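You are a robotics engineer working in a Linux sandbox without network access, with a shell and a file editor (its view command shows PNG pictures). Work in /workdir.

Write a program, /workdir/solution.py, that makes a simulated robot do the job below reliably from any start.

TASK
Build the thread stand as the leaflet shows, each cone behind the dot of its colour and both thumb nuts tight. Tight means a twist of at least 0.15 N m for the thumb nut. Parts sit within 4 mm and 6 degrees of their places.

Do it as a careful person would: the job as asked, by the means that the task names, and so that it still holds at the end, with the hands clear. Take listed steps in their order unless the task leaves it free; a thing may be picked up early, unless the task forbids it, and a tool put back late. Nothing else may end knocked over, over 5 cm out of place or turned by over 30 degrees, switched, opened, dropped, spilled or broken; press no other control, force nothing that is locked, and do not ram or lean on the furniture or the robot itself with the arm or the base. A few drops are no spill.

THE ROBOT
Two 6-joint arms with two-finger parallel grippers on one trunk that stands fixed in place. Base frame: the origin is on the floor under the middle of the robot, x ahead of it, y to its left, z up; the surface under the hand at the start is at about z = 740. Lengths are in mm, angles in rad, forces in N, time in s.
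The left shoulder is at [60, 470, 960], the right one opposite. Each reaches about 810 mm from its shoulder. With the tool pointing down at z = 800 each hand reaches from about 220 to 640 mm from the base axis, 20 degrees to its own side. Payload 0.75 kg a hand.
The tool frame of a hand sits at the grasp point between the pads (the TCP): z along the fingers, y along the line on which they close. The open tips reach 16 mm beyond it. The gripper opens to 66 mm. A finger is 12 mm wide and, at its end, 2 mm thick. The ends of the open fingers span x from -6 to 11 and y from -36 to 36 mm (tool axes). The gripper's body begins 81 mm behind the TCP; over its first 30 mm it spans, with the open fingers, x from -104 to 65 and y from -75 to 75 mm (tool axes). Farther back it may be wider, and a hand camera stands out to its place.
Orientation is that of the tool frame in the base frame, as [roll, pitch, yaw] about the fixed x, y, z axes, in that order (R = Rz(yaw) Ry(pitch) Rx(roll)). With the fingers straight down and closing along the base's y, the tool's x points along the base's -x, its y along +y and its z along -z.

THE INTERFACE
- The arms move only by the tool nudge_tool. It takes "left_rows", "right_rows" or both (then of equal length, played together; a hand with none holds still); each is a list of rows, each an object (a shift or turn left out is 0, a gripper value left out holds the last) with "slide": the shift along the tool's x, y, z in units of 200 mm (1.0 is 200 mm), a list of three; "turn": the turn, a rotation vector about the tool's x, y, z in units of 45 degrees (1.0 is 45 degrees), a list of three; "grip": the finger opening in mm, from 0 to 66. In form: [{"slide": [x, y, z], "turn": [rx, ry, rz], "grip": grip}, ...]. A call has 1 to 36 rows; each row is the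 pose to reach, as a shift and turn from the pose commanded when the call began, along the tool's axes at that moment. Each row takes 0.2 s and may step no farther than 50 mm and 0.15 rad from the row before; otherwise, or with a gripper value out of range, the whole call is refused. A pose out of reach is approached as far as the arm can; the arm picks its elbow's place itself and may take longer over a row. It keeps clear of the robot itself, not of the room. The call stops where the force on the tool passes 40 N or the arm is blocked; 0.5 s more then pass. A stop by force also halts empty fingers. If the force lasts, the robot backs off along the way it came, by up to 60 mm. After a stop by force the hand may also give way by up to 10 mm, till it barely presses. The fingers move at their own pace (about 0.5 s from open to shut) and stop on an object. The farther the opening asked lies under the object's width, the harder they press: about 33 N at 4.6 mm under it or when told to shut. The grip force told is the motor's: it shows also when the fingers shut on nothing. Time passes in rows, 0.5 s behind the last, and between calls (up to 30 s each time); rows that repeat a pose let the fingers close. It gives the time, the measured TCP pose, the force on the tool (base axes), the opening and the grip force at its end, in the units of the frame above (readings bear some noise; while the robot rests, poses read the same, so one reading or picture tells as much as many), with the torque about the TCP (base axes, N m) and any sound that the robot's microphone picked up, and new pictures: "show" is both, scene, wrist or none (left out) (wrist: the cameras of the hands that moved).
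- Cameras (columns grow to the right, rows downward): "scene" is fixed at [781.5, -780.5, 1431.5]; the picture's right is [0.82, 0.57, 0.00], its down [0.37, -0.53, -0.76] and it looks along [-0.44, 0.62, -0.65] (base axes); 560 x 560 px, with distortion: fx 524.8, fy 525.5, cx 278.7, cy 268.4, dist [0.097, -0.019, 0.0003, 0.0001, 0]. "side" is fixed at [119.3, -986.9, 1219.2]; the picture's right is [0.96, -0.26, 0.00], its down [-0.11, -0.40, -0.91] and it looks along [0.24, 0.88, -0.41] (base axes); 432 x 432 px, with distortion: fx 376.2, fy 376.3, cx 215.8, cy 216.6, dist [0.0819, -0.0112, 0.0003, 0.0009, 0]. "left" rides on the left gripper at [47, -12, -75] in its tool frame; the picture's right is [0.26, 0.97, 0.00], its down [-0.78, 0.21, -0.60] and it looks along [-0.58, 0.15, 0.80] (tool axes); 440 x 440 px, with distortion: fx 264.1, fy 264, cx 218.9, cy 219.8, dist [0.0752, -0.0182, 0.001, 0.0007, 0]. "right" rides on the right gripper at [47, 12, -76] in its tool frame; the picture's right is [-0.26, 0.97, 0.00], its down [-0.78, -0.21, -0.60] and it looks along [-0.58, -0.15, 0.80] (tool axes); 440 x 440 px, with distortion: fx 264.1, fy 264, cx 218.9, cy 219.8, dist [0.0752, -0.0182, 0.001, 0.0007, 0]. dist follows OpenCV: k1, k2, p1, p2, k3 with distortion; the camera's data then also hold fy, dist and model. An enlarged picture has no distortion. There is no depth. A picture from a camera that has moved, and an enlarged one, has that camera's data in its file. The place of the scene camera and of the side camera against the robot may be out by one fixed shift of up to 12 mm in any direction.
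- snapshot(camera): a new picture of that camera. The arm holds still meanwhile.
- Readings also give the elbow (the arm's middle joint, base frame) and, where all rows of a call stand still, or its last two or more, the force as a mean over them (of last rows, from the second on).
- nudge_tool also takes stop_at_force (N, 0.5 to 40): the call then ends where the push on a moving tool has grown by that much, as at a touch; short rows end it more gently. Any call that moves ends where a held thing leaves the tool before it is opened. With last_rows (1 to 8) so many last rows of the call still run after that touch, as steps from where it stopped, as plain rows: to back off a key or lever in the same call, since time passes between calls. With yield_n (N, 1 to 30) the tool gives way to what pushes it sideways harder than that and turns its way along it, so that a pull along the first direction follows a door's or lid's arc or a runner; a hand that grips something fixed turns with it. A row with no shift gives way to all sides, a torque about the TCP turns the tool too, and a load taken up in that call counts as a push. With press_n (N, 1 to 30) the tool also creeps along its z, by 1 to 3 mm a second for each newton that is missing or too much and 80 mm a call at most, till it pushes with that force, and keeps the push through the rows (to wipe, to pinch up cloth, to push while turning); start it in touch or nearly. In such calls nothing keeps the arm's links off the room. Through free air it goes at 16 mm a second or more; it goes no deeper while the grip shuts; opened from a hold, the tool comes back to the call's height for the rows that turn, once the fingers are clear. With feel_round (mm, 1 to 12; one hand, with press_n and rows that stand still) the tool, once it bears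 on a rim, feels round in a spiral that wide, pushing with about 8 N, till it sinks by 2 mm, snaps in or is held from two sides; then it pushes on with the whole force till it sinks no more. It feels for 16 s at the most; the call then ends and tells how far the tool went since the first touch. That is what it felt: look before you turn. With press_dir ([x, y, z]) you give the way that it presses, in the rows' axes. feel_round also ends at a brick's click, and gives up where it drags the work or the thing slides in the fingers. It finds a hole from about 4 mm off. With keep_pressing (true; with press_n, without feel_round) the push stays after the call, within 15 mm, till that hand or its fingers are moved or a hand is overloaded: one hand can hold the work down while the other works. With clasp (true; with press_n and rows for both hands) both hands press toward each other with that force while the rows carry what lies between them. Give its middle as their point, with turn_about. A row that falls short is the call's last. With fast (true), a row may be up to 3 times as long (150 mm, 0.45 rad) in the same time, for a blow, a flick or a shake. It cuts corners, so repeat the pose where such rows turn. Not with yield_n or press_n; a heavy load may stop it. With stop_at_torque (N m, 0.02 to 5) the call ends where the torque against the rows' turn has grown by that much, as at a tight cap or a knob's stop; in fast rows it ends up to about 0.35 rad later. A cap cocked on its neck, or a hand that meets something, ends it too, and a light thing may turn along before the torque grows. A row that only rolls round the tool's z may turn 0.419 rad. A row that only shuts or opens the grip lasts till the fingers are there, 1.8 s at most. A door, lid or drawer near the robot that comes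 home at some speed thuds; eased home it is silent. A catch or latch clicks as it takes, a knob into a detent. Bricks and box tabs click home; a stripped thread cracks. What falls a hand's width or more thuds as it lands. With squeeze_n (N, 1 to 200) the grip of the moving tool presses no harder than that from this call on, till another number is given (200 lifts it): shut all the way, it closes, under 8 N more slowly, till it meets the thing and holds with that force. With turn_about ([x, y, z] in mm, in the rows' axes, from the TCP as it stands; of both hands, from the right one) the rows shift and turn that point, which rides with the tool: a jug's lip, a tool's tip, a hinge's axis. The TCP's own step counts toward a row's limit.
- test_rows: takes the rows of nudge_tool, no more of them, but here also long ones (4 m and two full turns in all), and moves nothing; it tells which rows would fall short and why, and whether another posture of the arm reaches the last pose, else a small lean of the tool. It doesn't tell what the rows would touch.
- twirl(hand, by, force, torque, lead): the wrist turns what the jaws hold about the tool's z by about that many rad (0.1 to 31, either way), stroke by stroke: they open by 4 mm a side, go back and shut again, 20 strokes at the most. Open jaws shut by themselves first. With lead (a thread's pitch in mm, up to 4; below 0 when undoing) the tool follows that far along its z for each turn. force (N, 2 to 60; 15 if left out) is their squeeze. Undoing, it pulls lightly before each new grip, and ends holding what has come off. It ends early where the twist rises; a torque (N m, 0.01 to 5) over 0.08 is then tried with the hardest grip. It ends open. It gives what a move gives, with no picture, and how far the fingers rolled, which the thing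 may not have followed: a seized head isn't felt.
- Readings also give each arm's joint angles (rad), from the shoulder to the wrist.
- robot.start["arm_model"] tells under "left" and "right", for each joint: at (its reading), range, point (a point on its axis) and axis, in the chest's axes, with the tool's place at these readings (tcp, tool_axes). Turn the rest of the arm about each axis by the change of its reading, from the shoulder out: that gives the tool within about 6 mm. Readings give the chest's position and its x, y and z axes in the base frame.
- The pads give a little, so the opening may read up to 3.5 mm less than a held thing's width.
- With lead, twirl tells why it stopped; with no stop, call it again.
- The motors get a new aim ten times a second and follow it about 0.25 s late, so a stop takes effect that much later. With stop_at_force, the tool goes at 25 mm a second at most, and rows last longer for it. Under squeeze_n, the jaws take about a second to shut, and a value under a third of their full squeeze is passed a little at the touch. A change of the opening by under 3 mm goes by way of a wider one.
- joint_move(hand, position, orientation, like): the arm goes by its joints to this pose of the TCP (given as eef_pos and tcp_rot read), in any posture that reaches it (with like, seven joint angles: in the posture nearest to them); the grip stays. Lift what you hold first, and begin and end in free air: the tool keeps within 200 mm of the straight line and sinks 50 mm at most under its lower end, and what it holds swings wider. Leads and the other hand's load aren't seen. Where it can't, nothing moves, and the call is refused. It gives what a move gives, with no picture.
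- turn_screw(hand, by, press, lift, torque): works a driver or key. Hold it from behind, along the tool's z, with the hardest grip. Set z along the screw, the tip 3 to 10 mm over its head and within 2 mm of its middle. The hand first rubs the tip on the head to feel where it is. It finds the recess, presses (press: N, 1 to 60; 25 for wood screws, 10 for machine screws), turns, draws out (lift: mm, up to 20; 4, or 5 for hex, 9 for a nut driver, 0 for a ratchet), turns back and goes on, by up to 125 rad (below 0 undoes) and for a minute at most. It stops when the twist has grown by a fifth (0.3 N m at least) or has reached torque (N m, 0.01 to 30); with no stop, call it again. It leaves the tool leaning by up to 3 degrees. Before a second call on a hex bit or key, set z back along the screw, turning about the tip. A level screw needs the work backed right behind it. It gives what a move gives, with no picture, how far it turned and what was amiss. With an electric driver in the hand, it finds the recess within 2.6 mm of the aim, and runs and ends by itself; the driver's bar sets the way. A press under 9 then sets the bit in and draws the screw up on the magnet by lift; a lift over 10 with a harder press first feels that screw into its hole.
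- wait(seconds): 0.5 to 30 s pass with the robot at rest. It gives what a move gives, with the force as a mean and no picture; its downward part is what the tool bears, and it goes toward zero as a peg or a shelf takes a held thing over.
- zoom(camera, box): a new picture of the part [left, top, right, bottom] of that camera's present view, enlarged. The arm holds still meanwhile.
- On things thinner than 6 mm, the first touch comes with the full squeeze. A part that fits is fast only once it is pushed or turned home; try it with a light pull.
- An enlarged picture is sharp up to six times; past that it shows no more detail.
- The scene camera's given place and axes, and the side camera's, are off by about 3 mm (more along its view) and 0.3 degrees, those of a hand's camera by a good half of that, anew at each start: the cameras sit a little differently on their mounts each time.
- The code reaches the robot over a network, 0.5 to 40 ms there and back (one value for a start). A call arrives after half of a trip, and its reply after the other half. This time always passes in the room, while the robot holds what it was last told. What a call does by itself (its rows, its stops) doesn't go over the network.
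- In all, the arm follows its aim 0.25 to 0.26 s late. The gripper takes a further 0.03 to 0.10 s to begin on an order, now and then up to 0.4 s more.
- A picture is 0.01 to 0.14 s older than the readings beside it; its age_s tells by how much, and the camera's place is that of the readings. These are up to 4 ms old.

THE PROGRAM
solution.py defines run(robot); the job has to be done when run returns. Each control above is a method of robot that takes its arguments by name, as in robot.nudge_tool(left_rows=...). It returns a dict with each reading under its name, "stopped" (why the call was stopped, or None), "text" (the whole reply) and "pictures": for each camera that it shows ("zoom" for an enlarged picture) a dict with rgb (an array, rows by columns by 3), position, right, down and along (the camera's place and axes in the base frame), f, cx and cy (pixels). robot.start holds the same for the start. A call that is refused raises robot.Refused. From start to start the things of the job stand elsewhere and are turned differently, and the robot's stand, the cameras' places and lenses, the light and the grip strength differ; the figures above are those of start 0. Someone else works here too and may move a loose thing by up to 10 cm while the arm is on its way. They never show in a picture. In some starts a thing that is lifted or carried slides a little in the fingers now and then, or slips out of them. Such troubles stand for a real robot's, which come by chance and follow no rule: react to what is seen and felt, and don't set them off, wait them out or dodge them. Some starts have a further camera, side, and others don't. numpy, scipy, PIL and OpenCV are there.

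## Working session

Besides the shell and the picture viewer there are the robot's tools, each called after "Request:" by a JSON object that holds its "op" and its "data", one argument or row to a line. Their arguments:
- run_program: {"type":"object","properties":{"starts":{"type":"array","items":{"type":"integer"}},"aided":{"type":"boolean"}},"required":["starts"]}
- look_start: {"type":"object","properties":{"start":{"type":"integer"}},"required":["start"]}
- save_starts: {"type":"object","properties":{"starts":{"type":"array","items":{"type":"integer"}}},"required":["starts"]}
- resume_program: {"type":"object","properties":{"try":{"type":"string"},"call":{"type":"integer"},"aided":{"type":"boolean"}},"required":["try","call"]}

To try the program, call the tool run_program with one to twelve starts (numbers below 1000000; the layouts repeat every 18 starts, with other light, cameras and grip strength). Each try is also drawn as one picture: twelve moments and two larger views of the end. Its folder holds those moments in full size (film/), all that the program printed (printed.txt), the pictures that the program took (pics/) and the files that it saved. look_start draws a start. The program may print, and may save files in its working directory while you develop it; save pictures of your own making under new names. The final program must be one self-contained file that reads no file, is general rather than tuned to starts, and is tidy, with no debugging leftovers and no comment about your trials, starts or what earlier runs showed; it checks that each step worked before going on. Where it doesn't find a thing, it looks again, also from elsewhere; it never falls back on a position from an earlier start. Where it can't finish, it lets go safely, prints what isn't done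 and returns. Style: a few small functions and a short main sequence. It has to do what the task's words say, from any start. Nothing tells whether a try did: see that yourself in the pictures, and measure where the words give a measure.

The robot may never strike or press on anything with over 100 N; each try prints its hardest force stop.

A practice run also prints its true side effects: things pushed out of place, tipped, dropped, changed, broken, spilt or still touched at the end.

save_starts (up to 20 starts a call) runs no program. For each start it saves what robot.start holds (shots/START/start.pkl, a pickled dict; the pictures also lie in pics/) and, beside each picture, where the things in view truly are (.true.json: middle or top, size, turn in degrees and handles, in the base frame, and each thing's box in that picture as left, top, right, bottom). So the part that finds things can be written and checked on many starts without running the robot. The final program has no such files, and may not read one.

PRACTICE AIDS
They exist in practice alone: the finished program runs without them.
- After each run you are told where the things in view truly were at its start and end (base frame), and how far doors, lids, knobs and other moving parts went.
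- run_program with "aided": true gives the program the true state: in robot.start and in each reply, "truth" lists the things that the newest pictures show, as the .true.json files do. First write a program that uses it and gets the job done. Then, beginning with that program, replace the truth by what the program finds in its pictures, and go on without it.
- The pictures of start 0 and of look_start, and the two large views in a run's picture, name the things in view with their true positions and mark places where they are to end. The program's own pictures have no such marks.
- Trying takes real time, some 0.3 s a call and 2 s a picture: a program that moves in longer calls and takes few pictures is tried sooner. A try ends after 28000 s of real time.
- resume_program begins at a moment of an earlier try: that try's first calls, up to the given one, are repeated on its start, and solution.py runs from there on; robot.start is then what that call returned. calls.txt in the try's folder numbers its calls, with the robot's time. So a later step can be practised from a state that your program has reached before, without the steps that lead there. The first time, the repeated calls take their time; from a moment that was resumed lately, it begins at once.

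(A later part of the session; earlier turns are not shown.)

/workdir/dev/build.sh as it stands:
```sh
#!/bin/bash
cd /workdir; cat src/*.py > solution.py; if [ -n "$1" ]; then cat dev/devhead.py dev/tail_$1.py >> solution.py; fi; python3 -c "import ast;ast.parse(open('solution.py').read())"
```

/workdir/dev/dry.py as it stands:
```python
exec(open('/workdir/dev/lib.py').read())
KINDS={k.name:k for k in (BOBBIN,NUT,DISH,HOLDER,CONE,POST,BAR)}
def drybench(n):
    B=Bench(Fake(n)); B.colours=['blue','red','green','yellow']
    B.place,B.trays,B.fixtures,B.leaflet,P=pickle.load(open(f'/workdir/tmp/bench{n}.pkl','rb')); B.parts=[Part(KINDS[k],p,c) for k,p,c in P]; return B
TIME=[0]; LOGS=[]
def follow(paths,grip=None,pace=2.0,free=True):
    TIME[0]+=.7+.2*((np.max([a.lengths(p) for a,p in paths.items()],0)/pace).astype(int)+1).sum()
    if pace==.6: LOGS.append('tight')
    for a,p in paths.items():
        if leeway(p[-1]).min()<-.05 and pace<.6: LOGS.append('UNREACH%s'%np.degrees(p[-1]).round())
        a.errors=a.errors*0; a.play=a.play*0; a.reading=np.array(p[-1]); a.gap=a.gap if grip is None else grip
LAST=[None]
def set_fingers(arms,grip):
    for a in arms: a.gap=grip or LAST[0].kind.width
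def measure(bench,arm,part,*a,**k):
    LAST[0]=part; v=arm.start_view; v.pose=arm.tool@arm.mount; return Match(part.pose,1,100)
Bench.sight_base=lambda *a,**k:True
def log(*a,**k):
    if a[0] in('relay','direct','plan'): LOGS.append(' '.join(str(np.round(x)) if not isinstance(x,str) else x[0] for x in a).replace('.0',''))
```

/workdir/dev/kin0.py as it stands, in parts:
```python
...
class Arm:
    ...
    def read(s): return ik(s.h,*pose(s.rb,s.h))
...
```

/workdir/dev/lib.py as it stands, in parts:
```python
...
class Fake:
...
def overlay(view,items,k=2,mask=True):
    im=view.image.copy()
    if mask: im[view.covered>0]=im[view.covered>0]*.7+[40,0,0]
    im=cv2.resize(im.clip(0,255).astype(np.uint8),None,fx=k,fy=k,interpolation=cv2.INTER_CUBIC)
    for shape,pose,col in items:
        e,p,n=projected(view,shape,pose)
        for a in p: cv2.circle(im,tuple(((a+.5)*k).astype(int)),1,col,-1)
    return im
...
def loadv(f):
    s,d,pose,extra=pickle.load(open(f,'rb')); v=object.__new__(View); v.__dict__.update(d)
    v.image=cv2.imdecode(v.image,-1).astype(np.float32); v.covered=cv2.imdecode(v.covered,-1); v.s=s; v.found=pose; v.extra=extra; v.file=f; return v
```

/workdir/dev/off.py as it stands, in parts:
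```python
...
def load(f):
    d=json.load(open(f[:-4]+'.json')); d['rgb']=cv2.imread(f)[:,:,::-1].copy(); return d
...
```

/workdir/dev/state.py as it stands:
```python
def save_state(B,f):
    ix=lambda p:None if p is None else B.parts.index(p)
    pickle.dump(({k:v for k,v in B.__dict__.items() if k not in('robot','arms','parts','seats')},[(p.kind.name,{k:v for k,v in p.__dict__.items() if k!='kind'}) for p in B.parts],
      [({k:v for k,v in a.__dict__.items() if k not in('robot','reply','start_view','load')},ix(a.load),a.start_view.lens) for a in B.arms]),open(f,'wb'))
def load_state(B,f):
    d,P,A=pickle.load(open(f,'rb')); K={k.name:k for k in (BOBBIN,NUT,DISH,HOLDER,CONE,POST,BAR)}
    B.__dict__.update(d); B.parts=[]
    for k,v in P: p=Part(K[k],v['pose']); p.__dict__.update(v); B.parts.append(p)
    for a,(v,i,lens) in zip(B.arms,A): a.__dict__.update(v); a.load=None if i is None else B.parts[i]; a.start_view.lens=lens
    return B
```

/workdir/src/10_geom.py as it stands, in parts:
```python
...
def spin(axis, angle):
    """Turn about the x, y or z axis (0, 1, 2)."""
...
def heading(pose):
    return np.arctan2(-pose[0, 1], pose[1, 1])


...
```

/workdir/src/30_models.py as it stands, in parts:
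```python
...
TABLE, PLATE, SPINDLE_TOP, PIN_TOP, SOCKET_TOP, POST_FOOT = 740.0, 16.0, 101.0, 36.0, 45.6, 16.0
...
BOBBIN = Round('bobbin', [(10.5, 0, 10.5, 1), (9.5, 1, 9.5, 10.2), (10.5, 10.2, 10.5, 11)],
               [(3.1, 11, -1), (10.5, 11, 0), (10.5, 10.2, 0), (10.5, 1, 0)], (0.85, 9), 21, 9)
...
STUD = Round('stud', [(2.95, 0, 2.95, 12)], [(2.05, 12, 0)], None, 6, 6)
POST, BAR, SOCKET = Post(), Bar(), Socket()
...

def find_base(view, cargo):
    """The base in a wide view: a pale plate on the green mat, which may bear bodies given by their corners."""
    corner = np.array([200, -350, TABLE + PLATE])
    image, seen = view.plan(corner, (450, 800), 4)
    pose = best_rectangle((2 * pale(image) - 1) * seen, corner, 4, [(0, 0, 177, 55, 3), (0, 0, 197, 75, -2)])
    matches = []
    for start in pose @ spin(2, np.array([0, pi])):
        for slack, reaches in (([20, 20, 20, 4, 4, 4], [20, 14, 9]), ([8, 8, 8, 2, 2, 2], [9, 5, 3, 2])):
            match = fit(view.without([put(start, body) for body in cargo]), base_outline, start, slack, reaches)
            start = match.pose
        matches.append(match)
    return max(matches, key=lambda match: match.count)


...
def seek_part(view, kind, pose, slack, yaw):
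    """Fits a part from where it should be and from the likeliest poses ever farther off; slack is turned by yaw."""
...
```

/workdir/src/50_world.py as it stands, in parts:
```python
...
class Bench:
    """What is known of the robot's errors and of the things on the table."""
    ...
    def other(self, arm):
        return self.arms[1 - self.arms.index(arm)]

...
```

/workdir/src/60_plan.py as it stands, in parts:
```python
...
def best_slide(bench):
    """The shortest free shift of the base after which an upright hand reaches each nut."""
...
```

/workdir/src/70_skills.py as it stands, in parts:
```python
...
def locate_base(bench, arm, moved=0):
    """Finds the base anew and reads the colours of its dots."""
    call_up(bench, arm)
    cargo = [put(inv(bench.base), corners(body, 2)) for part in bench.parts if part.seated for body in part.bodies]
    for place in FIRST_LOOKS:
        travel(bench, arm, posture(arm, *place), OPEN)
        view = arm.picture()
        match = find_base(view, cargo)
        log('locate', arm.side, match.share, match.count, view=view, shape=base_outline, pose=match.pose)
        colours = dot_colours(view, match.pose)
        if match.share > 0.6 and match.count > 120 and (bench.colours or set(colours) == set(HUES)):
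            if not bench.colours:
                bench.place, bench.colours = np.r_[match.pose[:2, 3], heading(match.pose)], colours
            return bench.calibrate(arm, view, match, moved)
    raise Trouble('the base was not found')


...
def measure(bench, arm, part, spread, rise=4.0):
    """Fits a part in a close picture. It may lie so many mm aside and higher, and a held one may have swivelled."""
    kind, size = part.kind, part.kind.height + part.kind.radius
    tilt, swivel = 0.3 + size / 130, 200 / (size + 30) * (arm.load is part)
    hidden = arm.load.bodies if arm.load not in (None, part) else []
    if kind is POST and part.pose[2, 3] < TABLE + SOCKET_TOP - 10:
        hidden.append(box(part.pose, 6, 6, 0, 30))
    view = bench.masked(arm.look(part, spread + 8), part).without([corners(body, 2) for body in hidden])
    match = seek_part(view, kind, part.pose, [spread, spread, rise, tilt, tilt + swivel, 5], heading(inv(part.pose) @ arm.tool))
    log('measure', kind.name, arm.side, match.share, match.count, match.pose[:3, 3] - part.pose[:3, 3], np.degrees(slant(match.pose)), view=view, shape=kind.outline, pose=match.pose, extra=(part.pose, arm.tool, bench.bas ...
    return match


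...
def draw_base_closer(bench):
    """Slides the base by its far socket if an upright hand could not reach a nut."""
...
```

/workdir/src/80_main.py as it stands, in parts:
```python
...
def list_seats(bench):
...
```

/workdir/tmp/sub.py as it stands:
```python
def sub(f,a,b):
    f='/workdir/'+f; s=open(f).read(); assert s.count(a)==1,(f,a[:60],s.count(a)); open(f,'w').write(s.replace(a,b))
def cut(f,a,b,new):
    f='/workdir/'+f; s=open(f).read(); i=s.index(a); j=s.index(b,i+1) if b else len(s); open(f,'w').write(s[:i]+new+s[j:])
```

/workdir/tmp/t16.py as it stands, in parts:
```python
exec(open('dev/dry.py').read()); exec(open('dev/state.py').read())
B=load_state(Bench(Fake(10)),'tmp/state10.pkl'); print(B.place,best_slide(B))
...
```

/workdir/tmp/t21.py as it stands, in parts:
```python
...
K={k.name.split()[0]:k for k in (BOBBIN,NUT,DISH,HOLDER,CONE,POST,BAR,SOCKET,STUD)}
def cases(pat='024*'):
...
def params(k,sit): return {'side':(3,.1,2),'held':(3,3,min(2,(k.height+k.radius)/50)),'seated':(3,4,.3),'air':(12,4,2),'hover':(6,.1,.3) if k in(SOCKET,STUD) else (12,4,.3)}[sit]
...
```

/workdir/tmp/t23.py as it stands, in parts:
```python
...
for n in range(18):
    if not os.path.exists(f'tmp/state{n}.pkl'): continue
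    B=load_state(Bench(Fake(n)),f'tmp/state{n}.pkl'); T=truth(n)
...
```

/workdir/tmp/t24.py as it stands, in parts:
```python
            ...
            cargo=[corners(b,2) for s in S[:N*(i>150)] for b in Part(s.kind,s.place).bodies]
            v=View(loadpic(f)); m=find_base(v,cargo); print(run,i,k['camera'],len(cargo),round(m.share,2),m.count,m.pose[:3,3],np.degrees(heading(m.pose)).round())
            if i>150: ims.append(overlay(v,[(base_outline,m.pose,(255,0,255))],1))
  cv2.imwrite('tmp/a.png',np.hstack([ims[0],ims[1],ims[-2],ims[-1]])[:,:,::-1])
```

```bash
cd /workdir && cat > tmp/e.py <<'EOF'
exec(open('/workdir/tmp/sub.py').read())
sub('src/30_models.py','def find_base(view, cargo):','def find_base(view, cargo, last):')
sub('src/30_models.py','''    for start in pose @ spin(2, np.array([0, pi])):''','''    for start in (pose, pose @ spin(2, pi), last):''')
sub('src/70_skills.py','find_base(view, cargo)','find_base(view, cargo, bench.base)')
sub('src/70_skills.py','match.count > 120 and','match.count > 90 and')
sub('tmp/t24.py','find_base(v,cargo)','find_base(v,cargo,np.eye(4))')
EOF
python3 tmp/e.py; cat > tmp/t25.py <<'EOF'
__name__='x'; exec(open('tmp/t21.py').read())
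def meas(v,k,sit,bel=None):
    b,tool,base,held=v.extra[:4]; bel=b if bel is None else bel
    spread,rise=v.extra[4:6] if len(v.extra)==6 else params(k,sit)[:2]
    if k in(SOCKET,STUD): spread=4
    size=k.height+k.radius; tilt,swivel=0.3+size/130,200/(size+30)*held
    return seek_part(v,k,bel,[spread,spread,rise,tilt,tilt+swivel,5],heading(inv(bel)@tool))
if len(sys.argv)>1:
    G=collections.defaultdict(list); W=[]
    for k,sit,f in cases(sys.argv[1]): G[k.name,sit].append((k,sit,f))
    for key in sorted(G):
        R=[]; t=time.time(); C=[(k,sit,loadv(f)) for k,sit,f in G[key]]; sh=lambda v:float([w for w in v.s.split() if w[0].isdigit()][0])
        C.sort(key=lambda c:sh(c[2])); C=C[:6]+C[6::max(1,len(C)//8)]
        for k,sit,v in C:
            m=meas(v,k,sit); R.append((sh(v),m.share)); W.append((m.share,sh(v),k.name,sit,v.file,m.pose))
        print('%-18s'%' '.join(key),len(G[key]),' '.join('%d>%d'%(100*a,100*b) for a,b in R[:7]),'| mean %.2f>%.2f'%tuple(np.mean(R,0)),'%.2fs'%((time.time()-t)/len(R)),flush=True)
    pickle.dump(W,open('tmp/W.pkl','wb'))
EOF
python3 tmp/t25.py '024*'
```

```text
bobbin held        62 26>98 28>89 28>97 28>70 38>92 39>91 39>72 | mean 0.58>0.87 0.10s
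bobbin hover       13 93>90 94>98 95>88 98>97 98>86 98>82 99>82 | mean 0.98>0.90 0.06s
bobbin seated      10 43>59 48>51 50>49 60>60 60>57 66>63 66>65 | mean 0.62>0.63 0.24s
cone held          129 61>65 66>66 66>66 67>66 68>67 68>68 69>68 | mean 0.74>0.74 0.21s
cone hover         33 49>73 56>78 65>75 67>81 69>76 72>87 75>74 | mean 0.74>0.82 0.19s
cone seated        32 49>76 57>71 57>66 63>81 64>69 64>75 66>84 | mean 0.70>0.78 0.16s
dish held          185 15>32 16>34 17>40 25>93 28>95 47>46 49>51 | mean 0.56>0.70 0.23s
dish hover         49 86>85 86>85 88>88 88>89 90>89 91>91 92>91 | mean 0.93>0.93 0.08s
dish seated        37 56>59 60>61 63>63 64>62 64>62 66>66 66>65 | mean 0.68>0.69 0.19s
guide bar held     16 48>73 54>81 63>68 67>73 67>75 68>69 72>71 | mean 0.68>0.75 0.19s
guide bar hover    6 73>78 75>75 78>77 81>82 84>84 85>84 | mean 0.79>0.80 0.13s
guide bar seated   2 74>74 76>76 | mean 0.75>0.75 0.19s
holder held        136 64>63 64>63 65>65 65>64 66>64 66>66 66>66 | mean 0.75>0.75 0.27s
holder hover       34 83>82 86>85 87>85 88>88 90>89 90>90 91>90 | mean 0.91>0.90 0.15s
holder seated      34 75>75 76>76 77>77 77>76 77>77 78>77 79>78 | mean 0.81>0.81 0.16s
post air           8 21>60 30>51 30>65 35>68 36>74 62>61 68>68 | mean 0.44>0.65 0.30s
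post held          21 60>85 66>66 68>70 69>68 71>69 71>80 72>70 | mean 0.73>0.75 0.15s
post hover         10 25>64 34>58 39>45 59>67 70>70 71>81 73>76 | mean 0.62>0.71 0.27s
post seated        6 28>53 66>73 69>69 72>76 73>77 80>82 | mean 0.65>0.72 0.22s
post side          32 49>61 61>64 67>69 69>88 70>73 71>84 72>84 | mean 0.74>0.79 0.07s
socket hover       6 0>0 63>70 68>69 68>70 75>77 77>76 | mean 0.59>0.61 0.13s
stud hover         2 87>84 92>92 | mean 0.90>0.88 0.03s
thumb nut held     13 64>64 66>69 68>65 69>70 71>72 72>73 74>73 | mean 0.73>0.74 0.24s
thumb nut hover    8 64>68 65>66 69>67 72>72 75>76 77>77 78>76 | mean 0.73>0.74 0.33s
thumb nut seated   16 62>69 63>67 63>68 64>64 64>62 65>67 65>70 | mean 0.65>0.67 0.40s
```

```bash
cd /workdir && cat > tmp/t12.py <<'EOF'
exec(open('dev/dry.py').read()); exec(open('dev/state.py').read())
def locate_base(B,arm,moved=0): B.place[:2]+=best_slide(B)[:2]*.7; LOGS.append('pull')
def dry(B,n):
    t=time.time(); TIME[0]=0; LOGS.clear(); seat=None; B.reserved=[]
    try:
        for seat in list_seats(B):
            LOGS.append(seat.kind.name[0].upper()); (fit_bar if seat.kind is BAR else fit_on)(B,seat)
            if seat.kind is BOBBIN: draw_base_closer(B)
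    except Trouble as e: print('!!!!',seat.kind.name,e)
    print(n,round(TIME[0]),round(time.time()-t),' '.join(l.replace(' ','') for l in LOGS if len(sys.argv)>2 or l[0] in 'tUpr'),flush=True)
for n in eval(sys.argv[1]):
    if os.path.exists(f'tmp/state{n}.pkl'): dry(load_state(Bench(Fake(n)),f'tmp/state{n}.pkl'),n)
EOF
(python3 tmp/t12.py 'range(0,18,2)' & python3 tmp/t12.py 'range(1,18,2)'; wait) 2>&1 | cut -c1-330
```

```text
0 410 19 tight tight r[334.-48.756.]15 pr98-751907[300.60.900.] tight pr2234 pl1825 r[286.0.740.]8 tight tight
1 462 19 r[334.0.740.]24 r[334.0.740.]13 r[334.0.740.]13 r[322.-216.746.]12 pr98-7519014[300.60.900.] tight pr26 pl04 r[334.0.740.]7
2 458 23 tight r[406.0.756.]16 r[406.0.756.]15 r[310.-216.746.]11 pr98-751907[300.60.900.] tight pr23 pl02 tight r[346.0.740.]8 tight tight tight UNREACH[44.46.26.-0.108.5.]
3 448 23 r[334.0.740.]23 r[334.0.740.]13 r[334.0.740.]13 tight pr98-751907[300.60.900.] tight pr23 pl02 r[334.0.740.]8 tight
4 442 21 r[394.0.756.]15 r[394.0.756.]15 tight pr98-751907[300.60.900.] tight pr23 pl02 r[346.0.740.]9 tight tight tight tight
5 443 24 pull r[346.0.740.]14 r[346.0.740.]13 tight pr98-751907[300.60.900.] tight pr24 pl03 tight r[346.0.740.]7 tight
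7 469 20 r[358.0.740.]24 pull r[394.24.756.]14 r[394.24.756.]15 r[322.-216.746.]13 pr98-751907[300.60.900.] tight UNREACH[43.47.26.5.101.-45.] pr02 pl03 r[298.-144.746.]8 UNREACH[47.45.26.-0.99.3.]
6 448 24 r[322.0.740.]23 pull r[334.0.740.]13 r[334.0.740.]13 tight pr98-751907[300.60.900.] tight pr23 pl27 tight r[334.0.740.]7 tight
9 372 16 tight tight pr98-751907[300.60.900.] tight pr23 pl1021
8 470 25 r[250.-48.740.]14 r[250.-192.740.]15 r[250.-48.740.]0 prc[589.279.746.] r[382.144.740.]0 r[250.-48.740.]0 pr100-601907[300.60.900.] tight pr02 pl24 r[250.-48.740.]10
11 406 17 r[346.0.756.]14 tight tight pr98-751907[300.60.900.] tight pr24 pl02 r[310.48.740.]15
10 457 21 prd[402.-140.746.] r[370.-168.746.]0 pull r[394.0.756.]15 r[394.0.756.]16 pr98-751907[300.60.900.] tight UNREACH[42.47.26.5.101.-46.] pr24 pl03 tight r[298.-144.746.]8 tight UNREACH[46.45.26.-0.99.1.]
13 414 17 r[346.0.756.]14 r[346.0.756.]14 pr98-751907[300.60.900.] tight pr23 pl03 r[250.-192.746.]17
12 448 21 tight r[334.48.740.]24 r[322.-48.740.]15 r[322.-48.740.]15 pr98-751907[300.60.900.] tight UNREACH[44.47.26.-0.106.-46.] pr26 pl03 tight r[322.0.740.]7 tight
15 446 20 r[298.0.740.]23 r[274.-168.746.]17 r[322.-168.746.]12 pr98-751907[300.60.900.] tight pr2232 pl03 tight r[286.-48.740.]8 tight tight tight tight
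16 430 24 r[310.24.740.]13 r[310.0.740.]0 pr98-751907[300.60.900.] tight pr23 pl1825 tight r[310.0.740.]7 tight tight tight
```

```bash
cd /workdir && cat > tmp/t26.py <<'EOF'
__name__='x'; exec(open('tmp/t21.py').read())
W=sorted(pickle.load(open('tmp/W.pkl','rb')),key=lambda w:w[0])
W=[w for w in W if len(sys.argv)<2 or eval(sys.argv[1])][:12]; ims=[]
for sh,old,k,sit,f,pose in W:
    v=loadv(f); im=overlay(v,[(K[k.split()[0]].outline,pose,(255,0,255))],1); im=cv2.resize(im,(330,330),interpolation=cv2.INTER_AREA)
    cv2.putText(im,'%s %s %s %d'%(f[14:-4],k[:4],sit,100*sh),(3,14),0,.5,(255,255,0),1); ims.append(im)
ims+=[ims[0]*0]*(-len(ims)%4)
cv2.imwrite('tmp/a.png',np.vstack([np.hstack(ims[i:i+4]) for i in range(0,len(ims),4)])[:,:,::-1])
EOF
python3 tmp/t26.py
```

```text
(no output)
```

View /workdir/tmp/a.png

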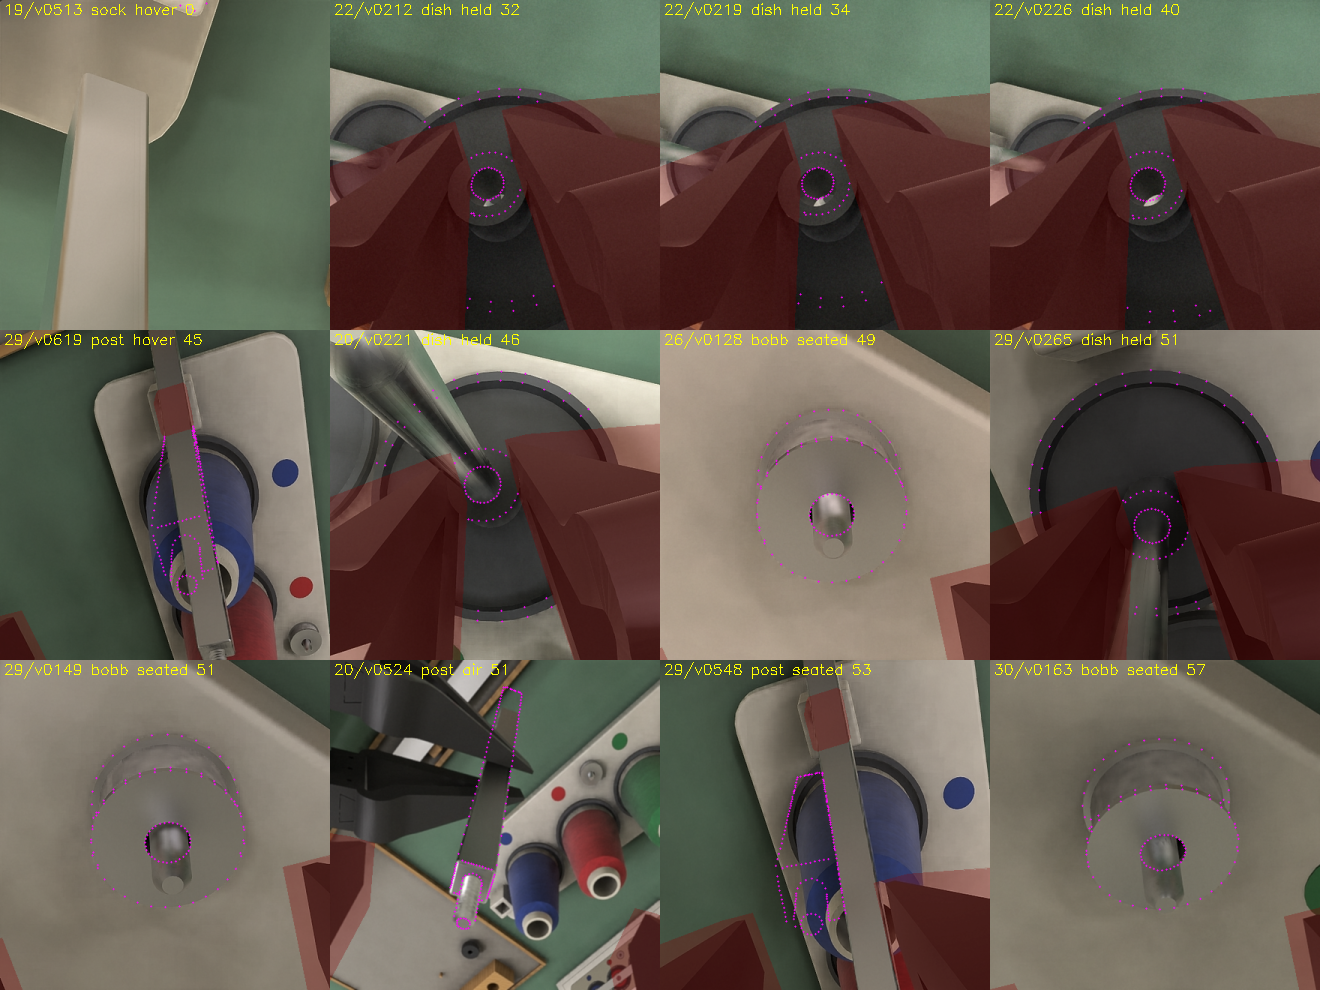

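```bash
cd /workdir && cat > tmp/e.py <<'EOF'
exec(open('/workdir/tmp/sub.py').read())
sub('src/70_skills.py','''    if kind is POST and part.pose[2, 3] < TABLE''','''    if bench.other(arm).load is part:
        hidden += bench.other(arm).bodies
    if kind is POST and part.pose[2, 3] < TABLE''')
EOF
python3 tmp/e.py; dev/build.sh f
```

```text
(no output)
```

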